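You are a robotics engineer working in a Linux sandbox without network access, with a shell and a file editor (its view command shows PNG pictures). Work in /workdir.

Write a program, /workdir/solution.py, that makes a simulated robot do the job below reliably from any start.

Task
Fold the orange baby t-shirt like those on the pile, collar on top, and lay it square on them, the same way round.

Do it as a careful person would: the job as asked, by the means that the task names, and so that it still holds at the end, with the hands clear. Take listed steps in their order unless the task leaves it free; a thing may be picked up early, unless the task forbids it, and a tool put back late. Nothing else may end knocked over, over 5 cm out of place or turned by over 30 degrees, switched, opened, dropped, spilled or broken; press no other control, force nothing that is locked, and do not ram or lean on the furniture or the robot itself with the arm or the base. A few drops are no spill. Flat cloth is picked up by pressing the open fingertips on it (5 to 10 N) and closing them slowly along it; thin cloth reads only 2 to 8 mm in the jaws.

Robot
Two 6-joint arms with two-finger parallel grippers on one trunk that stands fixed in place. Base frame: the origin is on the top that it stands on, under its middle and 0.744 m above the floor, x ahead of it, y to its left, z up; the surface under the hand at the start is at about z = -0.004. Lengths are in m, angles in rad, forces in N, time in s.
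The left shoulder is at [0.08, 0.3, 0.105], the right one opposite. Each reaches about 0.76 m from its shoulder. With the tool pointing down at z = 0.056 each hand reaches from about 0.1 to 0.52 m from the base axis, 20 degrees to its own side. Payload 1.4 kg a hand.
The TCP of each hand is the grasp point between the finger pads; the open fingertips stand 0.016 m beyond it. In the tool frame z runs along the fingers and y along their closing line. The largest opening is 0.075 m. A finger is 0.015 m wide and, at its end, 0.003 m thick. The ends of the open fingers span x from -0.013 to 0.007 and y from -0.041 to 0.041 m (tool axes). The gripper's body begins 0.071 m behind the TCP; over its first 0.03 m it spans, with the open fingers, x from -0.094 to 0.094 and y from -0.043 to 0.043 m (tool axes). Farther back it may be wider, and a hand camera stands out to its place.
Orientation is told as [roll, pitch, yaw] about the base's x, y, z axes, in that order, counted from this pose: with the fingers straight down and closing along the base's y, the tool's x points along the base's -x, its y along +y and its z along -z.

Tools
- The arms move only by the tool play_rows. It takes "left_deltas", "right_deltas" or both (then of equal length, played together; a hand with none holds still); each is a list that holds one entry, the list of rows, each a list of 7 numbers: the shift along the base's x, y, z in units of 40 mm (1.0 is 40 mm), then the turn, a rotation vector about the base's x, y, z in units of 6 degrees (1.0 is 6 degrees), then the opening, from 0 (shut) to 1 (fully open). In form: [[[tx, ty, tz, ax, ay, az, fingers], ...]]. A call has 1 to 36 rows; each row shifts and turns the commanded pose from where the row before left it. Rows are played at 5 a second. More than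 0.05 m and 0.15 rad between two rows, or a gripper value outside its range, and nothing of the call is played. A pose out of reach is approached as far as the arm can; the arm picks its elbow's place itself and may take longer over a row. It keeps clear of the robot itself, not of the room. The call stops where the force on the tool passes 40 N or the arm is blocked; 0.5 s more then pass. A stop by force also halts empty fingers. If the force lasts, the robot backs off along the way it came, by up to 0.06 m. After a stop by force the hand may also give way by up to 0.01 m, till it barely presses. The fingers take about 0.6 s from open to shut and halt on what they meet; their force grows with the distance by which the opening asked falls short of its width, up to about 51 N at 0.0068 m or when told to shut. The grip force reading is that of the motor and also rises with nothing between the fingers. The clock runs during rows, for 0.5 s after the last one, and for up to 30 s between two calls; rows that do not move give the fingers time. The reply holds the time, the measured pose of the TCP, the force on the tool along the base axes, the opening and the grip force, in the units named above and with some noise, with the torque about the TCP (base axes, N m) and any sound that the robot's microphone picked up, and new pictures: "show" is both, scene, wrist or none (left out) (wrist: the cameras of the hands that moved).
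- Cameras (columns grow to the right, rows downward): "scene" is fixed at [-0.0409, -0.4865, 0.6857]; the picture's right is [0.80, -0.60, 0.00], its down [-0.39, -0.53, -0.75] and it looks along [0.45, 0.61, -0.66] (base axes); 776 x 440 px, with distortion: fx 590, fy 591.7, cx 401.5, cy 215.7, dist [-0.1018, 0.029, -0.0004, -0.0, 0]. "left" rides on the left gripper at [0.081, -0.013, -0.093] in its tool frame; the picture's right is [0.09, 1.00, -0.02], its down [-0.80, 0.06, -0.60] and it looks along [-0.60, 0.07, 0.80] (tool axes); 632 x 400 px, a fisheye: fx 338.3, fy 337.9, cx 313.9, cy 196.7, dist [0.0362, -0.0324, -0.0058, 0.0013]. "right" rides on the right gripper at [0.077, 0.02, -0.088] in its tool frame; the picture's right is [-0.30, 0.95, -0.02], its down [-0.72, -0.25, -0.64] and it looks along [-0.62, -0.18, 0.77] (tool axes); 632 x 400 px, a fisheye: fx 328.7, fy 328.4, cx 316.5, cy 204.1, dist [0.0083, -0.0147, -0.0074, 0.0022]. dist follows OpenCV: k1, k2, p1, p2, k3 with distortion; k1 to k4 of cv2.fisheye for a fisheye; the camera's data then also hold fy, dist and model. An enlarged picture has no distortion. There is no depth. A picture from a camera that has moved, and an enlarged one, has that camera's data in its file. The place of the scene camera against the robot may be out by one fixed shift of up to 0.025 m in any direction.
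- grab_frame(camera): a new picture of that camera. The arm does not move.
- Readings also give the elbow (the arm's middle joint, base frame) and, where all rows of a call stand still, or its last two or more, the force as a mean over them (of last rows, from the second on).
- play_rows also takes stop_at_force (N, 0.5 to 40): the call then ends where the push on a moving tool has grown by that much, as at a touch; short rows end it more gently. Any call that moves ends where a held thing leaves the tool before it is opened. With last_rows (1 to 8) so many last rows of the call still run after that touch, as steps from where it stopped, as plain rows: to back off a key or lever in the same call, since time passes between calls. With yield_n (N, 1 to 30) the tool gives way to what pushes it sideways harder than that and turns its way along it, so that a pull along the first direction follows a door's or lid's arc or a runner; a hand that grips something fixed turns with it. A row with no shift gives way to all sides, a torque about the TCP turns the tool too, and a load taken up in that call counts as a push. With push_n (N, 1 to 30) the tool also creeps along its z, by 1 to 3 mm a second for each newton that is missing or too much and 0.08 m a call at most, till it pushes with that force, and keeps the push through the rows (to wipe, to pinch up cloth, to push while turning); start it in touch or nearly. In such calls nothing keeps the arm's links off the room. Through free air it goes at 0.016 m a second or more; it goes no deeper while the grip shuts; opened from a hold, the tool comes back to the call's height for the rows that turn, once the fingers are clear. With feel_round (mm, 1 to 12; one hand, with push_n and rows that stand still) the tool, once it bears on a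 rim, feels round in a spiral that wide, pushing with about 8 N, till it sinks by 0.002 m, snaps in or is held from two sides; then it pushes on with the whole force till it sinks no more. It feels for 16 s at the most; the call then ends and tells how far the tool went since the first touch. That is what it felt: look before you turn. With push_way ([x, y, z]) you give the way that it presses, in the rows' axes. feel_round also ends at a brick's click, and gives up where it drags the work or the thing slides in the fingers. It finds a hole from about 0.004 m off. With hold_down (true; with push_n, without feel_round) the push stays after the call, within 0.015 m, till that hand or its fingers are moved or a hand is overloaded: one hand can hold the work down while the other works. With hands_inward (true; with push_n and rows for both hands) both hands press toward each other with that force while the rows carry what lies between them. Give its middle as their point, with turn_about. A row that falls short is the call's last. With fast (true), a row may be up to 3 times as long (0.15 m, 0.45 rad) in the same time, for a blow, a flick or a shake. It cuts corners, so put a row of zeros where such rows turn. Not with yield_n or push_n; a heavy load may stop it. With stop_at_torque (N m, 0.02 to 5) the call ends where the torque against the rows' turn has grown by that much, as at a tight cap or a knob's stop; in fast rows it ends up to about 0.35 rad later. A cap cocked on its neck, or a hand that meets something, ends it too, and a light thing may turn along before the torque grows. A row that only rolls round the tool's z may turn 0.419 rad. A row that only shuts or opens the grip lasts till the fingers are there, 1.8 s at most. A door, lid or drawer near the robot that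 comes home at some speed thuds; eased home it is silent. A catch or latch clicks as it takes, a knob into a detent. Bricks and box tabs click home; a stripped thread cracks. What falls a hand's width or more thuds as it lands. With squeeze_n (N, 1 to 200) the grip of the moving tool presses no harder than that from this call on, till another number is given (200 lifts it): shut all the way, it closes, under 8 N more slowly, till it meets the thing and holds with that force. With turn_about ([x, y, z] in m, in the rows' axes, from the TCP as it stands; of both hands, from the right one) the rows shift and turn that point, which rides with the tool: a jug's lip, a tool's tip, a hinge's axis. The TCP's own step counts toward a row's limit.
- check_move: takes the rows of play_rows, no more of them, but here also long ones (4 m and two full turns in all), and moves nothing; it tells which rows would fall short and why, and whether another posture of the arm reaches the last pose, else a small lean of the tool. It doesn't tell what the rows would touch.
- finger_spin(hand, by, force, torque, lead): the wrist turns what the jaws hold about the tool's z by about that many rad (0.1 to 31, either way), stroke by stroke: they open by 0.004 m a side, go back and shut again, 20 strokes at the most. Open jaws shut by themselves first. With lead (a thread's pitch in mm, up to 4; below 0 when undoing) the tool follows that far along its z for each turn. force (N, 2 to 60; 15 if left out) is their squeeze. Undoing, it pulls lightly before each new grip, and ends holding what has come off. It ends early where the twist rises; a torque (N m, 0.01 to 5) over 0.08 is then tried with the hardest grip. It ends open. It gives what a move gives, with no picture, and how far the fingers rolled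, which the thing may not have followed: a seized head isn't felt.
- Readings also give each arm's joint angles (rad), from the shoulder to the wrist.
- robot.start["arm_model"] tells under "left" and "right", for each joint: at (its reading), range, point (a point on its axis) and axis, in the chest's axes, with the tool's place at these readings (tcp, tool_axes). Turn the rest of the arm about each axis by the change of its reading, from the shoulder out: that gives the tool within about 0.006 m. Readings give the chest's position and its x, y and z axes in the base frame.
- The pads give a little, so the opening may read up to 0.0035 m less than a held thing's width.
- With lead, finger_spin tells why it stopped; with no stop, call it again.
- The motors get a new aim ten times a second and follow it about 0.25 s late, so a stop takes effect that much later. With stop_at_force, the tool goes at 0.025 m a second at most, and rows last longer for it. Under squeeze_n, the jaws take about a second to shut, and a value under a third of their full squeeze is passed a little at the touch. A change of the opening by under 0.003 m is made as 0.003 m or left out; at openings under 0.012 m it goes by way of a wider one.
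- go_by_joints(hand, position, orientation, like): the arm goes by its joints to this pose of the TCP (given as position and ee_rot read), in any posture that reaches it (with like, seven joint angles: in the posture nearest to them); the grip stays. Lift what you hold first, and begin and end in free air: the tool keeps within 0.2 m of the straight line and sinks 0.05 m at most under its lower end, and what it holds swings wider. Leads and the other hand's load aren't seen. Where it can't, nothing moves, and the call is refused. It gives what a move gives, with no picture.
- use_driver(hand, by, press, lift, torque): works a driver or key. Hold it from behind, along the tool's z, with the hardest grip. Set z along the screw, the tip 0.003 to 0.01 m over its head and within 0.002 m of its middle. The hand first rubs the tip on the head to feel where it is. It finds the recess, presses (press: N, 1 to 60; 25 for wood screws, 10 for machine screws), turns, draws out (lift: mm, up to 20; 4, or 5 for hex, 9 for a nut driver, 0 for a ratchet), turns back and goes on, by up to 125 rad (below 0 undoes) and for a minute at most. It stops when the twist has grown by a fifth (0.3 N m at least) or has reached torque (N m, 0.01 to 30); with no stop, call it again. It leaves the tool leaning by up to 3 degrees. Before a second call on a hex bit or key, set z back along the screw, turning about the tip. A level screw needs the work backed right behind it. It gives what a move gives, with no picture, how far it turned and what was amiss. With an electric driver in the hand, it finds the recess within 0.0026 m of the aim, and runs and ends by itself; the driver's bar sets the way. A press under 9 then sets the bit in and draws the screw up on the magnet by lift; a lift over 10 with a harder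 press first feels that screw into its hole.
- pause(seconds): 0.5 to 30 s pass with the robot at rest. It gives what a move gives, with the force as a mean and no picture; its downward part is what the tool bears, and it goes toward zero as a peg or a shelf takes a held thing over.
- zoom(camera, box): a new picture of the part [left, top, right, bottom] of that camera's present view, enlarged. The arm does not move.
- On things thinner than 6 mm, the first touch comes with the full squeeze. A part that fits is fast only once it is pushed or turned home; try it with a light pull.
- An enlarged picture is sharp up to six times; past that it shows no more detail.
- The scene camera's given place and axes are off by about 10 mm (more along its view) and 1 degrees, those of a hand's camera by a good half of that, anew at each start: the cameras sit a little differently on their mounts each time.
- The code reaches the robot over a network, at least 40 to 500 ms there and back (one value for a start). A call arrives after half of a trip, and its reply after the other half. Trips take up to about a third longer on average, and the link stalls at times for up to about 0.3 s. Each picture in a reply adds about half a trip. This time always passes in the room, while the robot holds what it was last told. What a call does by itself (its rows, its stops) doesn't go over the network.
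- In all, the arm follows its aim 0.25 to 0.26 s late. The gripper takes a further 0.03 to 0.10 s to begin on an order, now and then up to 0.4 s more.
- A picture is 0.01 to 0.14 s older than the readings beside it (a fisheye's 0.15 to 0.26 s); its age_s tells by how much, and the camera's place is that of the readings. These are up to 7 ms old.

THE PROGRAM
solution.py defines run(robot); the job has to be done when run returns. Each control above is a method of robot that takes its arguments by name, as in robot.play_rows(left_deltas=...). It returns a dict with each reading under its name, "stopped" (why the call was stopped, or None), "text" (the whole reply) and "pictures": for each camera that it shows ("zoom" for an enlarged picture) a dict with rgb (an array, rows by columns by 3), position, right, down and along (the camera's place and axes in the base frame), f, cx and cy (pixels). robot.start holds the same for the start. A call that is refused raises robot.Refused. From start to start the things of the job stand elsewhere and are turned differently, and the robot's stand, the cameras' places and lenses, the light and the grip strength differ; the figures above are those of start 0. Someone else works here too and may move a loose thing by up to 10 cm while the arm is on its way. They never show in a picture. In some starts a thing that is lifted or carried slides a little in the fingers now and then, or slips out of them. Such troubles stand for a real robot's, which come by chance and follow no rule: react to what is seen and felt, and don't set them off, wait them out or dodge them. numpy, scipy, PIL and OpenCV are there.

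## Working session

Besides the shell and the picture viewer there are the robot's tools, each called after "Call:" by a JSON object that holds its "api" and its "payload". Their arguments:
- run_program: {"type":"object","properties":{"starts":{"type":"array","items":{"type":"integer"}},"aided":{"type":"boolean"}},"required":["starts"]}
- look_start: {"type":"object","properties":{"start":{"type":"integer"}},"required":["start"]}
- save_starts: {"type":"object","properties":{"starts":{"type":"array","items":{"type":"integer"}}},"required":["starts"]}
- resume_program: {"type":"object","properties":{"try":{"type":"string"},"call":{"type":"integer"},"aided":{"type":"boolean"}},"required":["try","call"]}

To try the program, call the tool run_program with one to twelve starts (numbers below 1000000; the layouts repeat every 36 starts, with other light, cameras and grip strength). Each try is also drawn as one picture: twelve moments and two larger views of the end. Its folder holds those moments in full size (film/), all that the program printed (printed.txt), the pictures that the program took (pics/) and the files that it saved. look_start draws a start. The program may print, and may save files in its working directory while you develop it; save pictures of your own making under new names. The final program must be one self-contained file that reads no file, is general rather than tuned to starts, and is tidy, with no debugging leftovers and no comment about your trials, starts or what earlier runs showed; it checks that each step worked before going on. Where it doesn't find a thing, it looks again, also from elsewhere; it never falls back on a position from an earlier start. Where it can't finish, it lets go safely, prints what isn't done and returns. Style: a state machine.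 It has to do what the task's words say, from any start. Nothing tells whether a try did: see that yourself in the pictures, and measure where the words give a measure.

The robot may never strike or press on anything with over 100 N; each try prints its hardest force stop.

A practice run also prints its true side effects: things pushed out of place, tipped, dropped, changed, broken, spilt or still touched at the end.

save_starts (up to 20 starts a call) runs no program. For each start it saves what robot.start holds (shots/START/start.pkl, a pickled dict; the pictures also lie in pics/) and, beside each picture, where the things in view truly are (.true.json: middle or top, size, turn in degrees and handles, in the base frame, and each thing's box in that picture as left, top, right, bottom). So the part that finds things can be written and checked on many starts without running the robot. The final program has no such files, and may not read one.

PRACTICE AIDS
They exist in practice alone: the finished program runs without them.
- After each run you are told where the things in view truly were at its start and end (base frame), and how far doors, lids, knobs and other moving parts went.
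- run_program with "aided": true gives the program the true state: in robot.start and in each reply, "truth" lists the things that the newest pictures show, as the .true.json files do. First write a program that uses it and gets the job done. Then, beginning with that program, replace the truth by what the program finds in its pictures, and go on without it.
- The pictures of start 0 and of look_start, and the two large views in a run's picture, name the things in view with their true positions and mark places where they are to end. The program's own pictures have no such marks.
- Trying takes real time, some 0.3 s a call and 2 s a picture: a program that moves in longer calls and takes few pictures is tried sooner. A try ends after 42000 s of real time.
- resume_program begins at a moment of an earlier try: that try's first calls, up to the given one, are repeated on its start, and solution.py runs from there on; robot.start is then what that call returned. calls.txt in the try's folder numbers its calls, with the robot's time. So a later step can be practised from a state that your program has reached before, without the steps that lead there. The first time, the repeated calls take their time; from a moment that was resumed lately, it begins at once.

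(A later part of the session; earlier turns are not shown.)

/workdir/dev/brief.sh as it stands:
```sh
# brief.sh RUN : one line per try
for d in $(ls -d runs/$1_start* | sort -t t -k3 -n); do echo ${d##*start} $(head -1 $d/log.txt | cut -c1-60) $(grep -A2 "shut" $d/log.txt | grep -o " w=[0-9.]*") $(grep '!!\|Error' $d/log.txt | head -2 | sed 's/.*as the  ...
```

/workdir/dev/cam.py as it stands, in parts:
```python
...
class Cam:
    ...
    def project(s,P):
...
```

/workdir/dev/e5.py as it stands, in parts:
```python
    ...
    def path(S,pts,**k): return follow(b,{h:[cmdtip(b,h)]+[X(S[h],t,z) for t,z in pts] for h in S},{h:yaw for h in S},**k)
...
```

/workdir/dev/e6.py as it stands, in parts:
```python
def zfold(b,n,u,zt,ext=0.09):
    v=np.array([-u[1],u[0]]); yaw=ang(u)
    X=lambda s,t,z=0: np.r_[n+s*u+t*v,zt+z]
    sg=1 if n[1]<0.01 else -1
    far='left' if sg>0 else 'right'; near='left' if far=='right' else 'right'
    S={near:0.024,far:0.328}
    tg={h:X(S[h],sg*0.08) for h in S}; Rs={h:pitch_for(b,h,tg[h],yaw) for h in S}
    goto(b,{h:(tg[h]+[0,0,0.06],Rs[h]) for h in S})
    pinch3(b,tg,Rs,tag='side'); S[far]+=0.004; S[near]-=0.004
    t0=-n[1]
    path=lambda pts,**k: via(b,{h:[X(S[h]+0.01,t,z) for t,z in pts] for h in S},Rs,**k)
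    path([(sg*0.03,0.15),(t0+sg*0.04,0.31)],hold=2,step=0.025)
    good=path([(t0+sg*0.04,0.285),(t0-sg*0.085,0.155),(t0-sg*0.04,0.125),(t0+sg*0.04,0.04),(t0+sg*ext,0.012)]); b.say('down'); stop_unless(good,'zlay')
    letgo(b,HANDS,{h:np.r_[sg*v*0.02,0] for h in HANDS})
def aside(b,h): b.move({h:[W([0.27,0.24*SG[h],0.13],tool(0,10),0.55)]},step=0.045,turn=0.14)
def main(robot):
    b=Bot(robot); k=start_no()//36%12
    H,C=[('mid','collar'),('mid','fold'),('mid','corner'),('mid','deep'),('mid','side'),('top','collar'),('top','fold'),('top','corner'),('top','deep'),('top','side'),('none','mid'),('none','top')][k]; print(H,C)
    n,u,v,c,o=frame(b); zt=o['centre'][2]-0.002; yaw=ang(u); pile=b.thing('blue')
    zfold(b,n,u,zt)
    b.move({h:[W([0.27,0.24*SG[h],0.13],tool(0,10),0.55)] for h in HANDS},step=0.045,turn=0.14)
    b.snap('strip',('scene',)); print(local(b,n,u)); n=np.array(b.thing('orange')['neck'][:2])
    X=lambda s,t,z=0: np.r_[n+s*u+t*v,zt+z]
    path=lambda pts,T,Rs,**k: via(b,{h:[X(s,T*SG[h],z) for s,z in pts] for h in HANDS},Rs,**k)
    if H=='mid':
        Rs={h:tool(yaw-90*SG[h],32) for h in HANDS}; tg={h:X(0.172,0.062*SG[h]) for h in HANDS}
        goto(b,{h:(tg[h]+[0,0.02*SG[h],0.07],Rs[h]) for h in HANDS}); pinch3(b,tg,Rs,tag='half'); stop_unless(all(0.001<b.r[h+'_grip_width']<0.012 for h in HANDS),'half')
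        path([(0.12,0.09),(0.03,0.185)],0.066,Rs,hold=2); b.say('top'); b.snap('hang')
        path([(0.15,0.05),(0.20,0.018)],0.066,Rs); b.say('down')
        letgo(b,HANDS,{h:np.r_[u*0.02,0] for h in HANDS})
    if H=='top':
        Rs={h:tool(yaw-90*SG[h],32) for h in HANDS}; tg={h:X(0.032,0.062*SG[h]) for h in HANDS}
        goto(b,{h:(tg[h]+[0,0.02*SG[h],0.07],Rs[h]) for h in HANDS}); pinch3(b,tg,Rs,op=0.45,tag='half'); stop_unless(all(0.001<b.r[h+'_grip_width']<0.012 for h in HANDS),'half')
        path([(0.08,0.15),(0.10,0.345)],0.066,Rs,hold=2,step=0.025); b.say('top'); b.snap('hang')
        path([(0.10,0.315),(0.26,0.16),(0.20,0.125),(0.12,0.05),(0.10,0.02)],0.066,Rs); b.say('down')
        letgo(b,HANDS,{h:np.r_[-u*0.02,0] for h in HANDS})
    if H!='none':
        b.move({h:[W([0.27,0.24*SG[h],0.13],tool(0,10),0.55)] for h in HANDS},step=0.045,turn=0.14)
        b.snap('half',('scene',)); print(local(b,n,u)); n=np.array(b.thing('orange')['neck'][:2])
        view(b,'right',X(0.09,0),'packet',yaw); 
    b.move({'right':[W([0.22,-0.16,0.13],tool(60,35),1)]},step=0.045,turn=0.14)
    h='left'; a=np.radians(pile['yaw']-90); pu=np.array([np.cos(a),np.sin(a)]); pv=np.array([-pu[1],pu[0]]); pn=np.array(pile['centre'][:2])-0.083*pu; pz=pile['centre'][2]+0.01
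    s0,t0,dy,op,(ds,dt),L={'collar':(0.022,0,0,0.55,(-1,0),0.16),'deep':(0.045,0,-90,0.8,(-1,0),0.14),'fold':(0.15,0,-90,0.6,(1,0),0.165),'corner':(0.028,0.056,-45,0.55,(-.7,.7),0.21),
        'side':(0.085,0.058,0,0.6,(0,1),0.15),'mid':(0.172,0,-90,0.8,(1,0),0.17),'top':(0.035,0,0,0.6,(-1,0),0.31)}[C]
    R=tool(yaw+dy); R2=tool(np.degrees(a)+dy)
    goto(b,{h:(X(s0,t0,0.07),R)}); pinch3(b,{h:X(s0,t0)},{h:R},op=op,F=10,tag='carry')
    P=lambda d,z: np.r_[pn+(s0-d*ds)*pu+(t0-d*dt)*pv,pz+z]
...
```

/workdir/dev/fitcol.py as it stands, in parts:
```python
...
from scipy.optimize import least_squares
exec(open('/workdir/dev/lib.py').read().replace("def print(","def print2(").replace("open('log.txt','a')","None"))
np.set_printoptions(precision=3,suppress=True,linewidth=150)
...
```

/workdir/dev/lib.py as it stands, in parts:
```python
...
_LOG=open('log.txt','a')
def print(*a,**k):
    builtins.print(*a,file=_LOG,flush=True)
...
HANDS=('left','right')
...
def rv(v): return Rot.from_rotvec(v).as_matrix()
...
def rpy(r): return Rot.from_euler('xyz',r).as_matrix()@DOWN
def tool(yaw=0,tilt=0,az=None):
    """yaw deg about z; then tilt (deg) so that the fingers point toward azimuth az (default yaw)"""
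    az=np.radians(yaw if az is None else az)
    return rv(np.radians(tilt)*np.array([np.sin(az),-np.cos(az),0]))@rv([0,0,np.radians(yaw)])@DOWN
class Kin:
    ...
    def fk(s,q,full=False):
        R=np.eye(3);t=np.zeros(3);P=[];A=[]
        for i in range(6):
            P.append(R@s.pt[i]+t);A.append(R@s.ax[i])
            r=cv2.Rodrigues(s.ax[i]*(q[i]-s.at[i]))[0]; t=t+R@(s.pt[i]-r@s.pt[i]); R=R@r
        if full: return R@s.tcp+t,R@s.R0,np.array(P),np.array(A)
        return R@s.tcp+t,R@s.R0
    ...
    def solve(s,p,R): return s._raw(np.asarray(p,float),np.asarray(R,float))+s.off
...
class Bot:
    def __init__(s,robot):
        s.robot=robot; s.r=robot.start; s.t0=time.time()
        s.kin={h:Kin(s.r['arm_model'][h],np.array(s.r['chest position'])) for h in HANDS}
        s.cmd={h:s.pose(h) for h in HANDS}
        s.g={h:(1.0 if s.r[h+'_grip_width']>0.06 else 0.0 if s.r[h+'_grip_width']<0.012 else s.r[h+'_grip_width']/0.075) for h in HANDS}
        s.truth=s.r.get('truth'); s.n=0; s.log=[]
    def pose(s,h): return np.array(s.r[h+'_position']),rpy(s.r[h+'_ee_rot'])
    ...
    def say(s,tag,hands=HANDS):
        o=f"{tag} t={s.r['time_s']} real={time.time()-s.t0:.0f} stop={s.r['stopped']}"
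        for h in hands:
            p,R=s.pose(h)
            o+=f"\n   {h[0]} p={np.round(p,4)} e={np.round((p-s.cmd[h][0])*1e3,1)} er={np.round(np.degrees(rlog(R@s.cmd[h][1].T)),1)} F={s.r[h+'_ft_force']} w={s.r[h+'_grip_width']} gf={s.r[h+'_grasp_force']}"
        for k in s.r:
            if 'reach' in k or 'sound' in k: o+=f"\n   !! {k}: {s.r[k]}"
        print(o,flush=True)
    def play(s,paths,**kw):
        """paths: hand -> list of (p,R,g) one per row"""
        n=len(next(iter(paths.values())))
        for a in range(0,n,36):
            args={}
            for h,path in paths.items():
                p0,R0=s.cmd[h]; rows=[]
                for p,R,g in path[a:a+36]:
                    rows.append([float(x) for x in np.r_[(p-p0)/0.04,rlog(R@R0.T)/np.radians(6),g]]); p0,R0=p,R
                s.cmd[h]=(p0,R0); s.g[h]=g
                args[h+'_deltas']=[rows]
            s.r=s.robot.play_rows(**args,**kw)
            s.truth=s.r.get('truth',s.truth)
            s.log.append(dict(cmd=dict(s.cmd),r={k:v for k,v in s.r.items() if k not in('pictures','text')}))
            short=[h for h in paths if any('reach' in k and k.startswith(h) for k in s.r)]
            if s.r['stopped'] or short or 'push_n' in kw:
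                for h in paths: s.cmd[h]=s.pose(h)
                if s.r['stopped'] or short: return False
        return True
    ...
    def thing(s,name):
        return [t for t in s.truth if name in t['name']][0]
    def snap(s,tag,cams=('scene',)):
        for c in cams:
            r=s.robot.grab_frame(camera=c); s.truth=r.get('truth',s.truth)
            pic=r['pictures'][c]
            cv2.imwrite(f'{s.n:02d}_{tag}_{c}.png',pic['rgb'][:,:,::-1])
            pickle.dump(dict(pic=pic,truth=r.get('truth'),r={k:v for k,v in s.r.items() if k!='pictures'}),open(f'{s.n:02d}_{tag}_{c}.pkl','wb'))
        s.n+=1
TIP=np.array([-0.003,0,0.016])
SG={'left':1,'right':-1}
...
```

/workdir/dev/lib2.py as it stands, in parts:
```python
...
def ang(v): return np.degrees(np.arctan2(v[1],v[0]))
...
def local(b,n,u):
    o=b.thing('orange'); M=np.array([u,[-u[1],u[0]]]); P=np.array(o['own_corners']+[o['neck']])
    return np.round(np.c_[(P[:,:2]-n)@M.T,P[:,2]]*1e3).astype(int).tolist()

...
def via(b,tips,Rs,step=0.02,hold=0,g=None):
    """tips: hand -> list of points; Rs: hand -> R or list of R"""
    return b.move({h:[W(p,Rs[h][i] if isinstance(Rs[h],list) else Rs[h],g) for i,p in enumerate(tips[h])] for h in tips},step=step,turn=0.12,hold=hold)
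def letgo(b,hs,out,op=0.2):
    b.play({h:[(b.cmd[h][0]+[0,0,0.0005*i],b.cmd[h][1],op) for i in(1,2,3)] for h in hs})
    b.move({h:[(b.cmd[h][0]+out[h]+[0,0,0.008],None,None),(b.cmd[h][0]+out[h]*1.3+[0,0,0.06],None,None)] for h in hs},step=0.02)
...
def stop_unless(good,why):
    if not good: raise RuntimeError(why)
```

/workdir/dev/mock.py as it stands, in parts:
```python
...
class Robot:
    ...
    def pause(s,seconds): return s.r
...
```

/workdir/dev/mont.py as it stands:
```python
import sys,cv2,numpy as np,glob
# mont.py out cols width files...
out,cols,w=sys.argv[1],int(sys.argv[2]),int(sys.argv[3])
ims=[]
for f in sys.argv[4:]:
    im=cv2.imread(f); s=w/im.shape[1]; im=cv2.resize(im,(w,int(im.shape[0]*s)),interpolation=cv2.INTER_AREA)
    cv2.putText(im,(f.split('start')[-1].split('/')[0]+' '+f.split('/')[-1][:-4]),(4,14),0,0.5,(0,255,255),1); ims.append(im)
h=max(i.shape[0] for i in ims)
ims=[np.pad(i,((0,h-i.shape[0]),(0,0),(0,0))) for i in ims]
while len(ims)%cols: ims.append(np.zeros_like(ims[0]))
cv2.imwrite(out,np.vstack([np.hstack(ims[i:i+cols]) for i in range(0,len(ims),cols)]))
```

```bash
cd /workdir; sh dev/brief.sh 014; python dev/mont.py dev/m.png 4 420 $(for s in 32 212; do ls runs/014_start$s/*{strip_scene,hang_scene,packet_right,up_right,up_scene,over_scene,laid_scene,end_left}.png; done)
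```

```text
32 mid collar w=0.0027 w=0.0027 w=0.0078 w=0.0 if not good: raise RuntimeError(why) RuntimeError: half
212 top collar w=0.0027 w=0.0027 w=0.0029 w=0.0 if not good: raise RuntimeError(why) RuntimeError: halfls: cannot access 'runs/014_start32/*hang_scene.png': No such file or directory
ls: cannot access 'runs/014_start32/*packet_right.png': No such file or directory
ls: cannot access 'runs/014_start32/*up_right.png': No such file or directory
ls: cannot access 'runs/014_start32/*up_scene.png': No such file or directory
ls: cannot access 'runs/014_start32/*over_scene.png': No such file or directory
ls: cannot access 'runs/014_start32/*laid_scene.png': No such file or directory
ls: cannot access 'runs/014_start32/*end_left.png': No such file or directory
ls: cannot access 'runs/014_start212/*hang_scene.png': No such file or directory
ls: cannot access 'runs/014_start212/*packet_right.png': No such file or directory
ls: cannot access 'runs/014_start212/*up_right.png': No such file or directory
ls: cannot access 'runs/014_start212/*up_scene.png': No such file or directory
ls: cannot access 'runs/014_start212/*over_scene.png': No such file or directory
ls: cannot access 'runs/014_start212/*laid_scene.png': No such file or directory
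ls: cannot access 'runs/014_start212/*end_left.png': No such file or directory
```

View /workdir/dev/m.png

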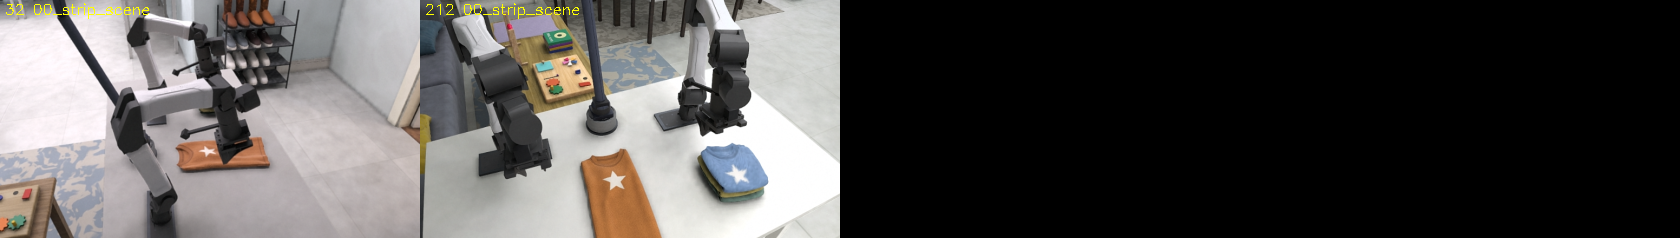

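```bash
cd /workdir; grep -A8 "half touch" runs/014_start{32,212}/log.txt | cut -d- -f2- | cut -c1-170; cat runs/014_start32/calls.txt | tr '\n' ';'; cat > dev/e8.py <<'E'
def main(robot):
    b=Bot(robot); b.cmd={h:b.pose(h) for h in HANDS}
    b.snap('x',('left','right'))
E
cat dev/lib.py dev/lib2.py dev/e8.py > solution.py
```

```text
runs/014_start32/log.txt:half touch t=32.7 real=122 stop=None
   l p=[0.3201 0.0269 0.011 ] e=[ 11.2 -11.5  24.3] er=[-3.9 -4.3  0.7] F=[0.3, 1.6, 11.7] w=0.041 gf=0.0
   r p=[ 0.2943 -0.1284  0.017 ] e=[ 7.7 -1.  26.9] er=[ 2.9 -1.2  0.8] F=[0.4, -0.5, 1.2] w=0.041 gf=0.0
half shut t=41.1 real=174 stop=None
   l p=[0.3175 0.0262 0.01  ] e=[ 13.3 -18.8  23.4] er=[-5.5 -4.9  0.7] F=[-1.4, 1.9, 11.4] w=0.0078 gf=7.1
   r p=[ 0.2835 -0.1362  0.0142] e=[ 2.6 -3.4 17.1] er=[2.3 0.1 0.5] F=[0.9, -1.3, 0.4] w=0.0 gf=44.1
   tip-target {'left': array([-1.1,  0. ,  5.9]), 'right': array([-20.2, -17.9,   9.7])}
?? Traceback (most recent call last):
  File "solution.py", line 236, in run
-
runs/014_start212/log.txt:half touch t=31.8 real=118 stop=None
   l p=[0.1851 0.0423 0.0096] e=[  9.7 -23.   20.1] er=[-5.1 -3.3  0.2] F=[-0.5, 3.1, 13.7] w=0.0332 gf=0.0
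   r p=[ 0.163  -0.1127  0.0133] e=[ 9.   5.  23.5] er=[ 3.7 -0.3  1.1] F=[0.3, 0.1, 1.5] w=0.0337 gf=0.0
half shut t=35.5 real=139 stop=None
   l p=[0.185  0.0425 0.0089] e=[ 13.3 -31.2  19.6] er=[-7.2 -4.1  0.3] F=[1.1, -0.9, 8.9] w=0.0029 gf=47.6
   r p=[ 0.1555 -0.1265  0.0089] e=[ 5.9 -0.3 15.9] er=[2.3 0.5 0.7] F=[-0.4, 0.9, -0.5] w=0.0 gf=39.5
   tip-target {'left': array([ 1.5, -3.6,  5. ]), 'right': array([-13. , -28.3,   4. ])}
?? Traceback (most recent call last):
  File "solution.py", line 236, in run
1 3.0 s play_rows;2 4.4 s play_rows;3 6.0 s play_rows;4 9.4 s play_rows;5 10.5 s play_rows;6 14.2 s play_rows;7 20.6 s play_rows;8 22.1 s play_rows;9 23.4 s play_rows;10 25.9 s play_rows;11 26.2 s grab_frame;12 29.5 s play_rows;13 30.8 s play_rows;14 32.7 s play_rows;15 41.1 s play_rows;16 42.4 s play_rows;
```

Call:
{"api": "resume_program", "payload": {"try": "runs/014_start32", "call": 14, "aided": true}}

```text
start 32: the program ran to its end; ended at 33 s after 2 calls; force stops 0; side effects: baby tee is still touched; picture: runs/015_start32/film.png
truly, at the start (base frame, m): orange baby t-shirt middle [0.296, 0.015, -0.006], its own corners (two of the hem, then the upper outer ends) [[0.462, -0.139, -0.006], [0.491, 0.128, -0.003], [0.232, 0.232, -0.005], [0.185, -0.183, -0.005]], the middle of its top edge [0.136, 0.033, -0.006], 100% lying open; folded blue baby t-shirt middle [0.339, 0.296, 0.042], turned 82.0 degrees
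truly, at the end (base frame, m): orange baby t-shirt middle [0.297, -0.043, -0.001], its own corners (two of the hem, then the upper outer ends) [[0.473, -0.098, -0.006], [0.481, -0.017, -0.006], [0.228, -0.042, -0.007], [0.213, -0.008, -0.002]], the middle of its top edge [0.14, -0.027, -0.006], 56% lying open; folded yellow baby t-shirt middle [0.335, 0.301, 0.022], turned 83.0 degrees; folded green baby t-shirt middle [0.342, 0.306, 0.002], turned 80.0 degrees; folded blue baby t-shirt middle [0.339, 0.296, 0.042], turned 82.0 degrees
```

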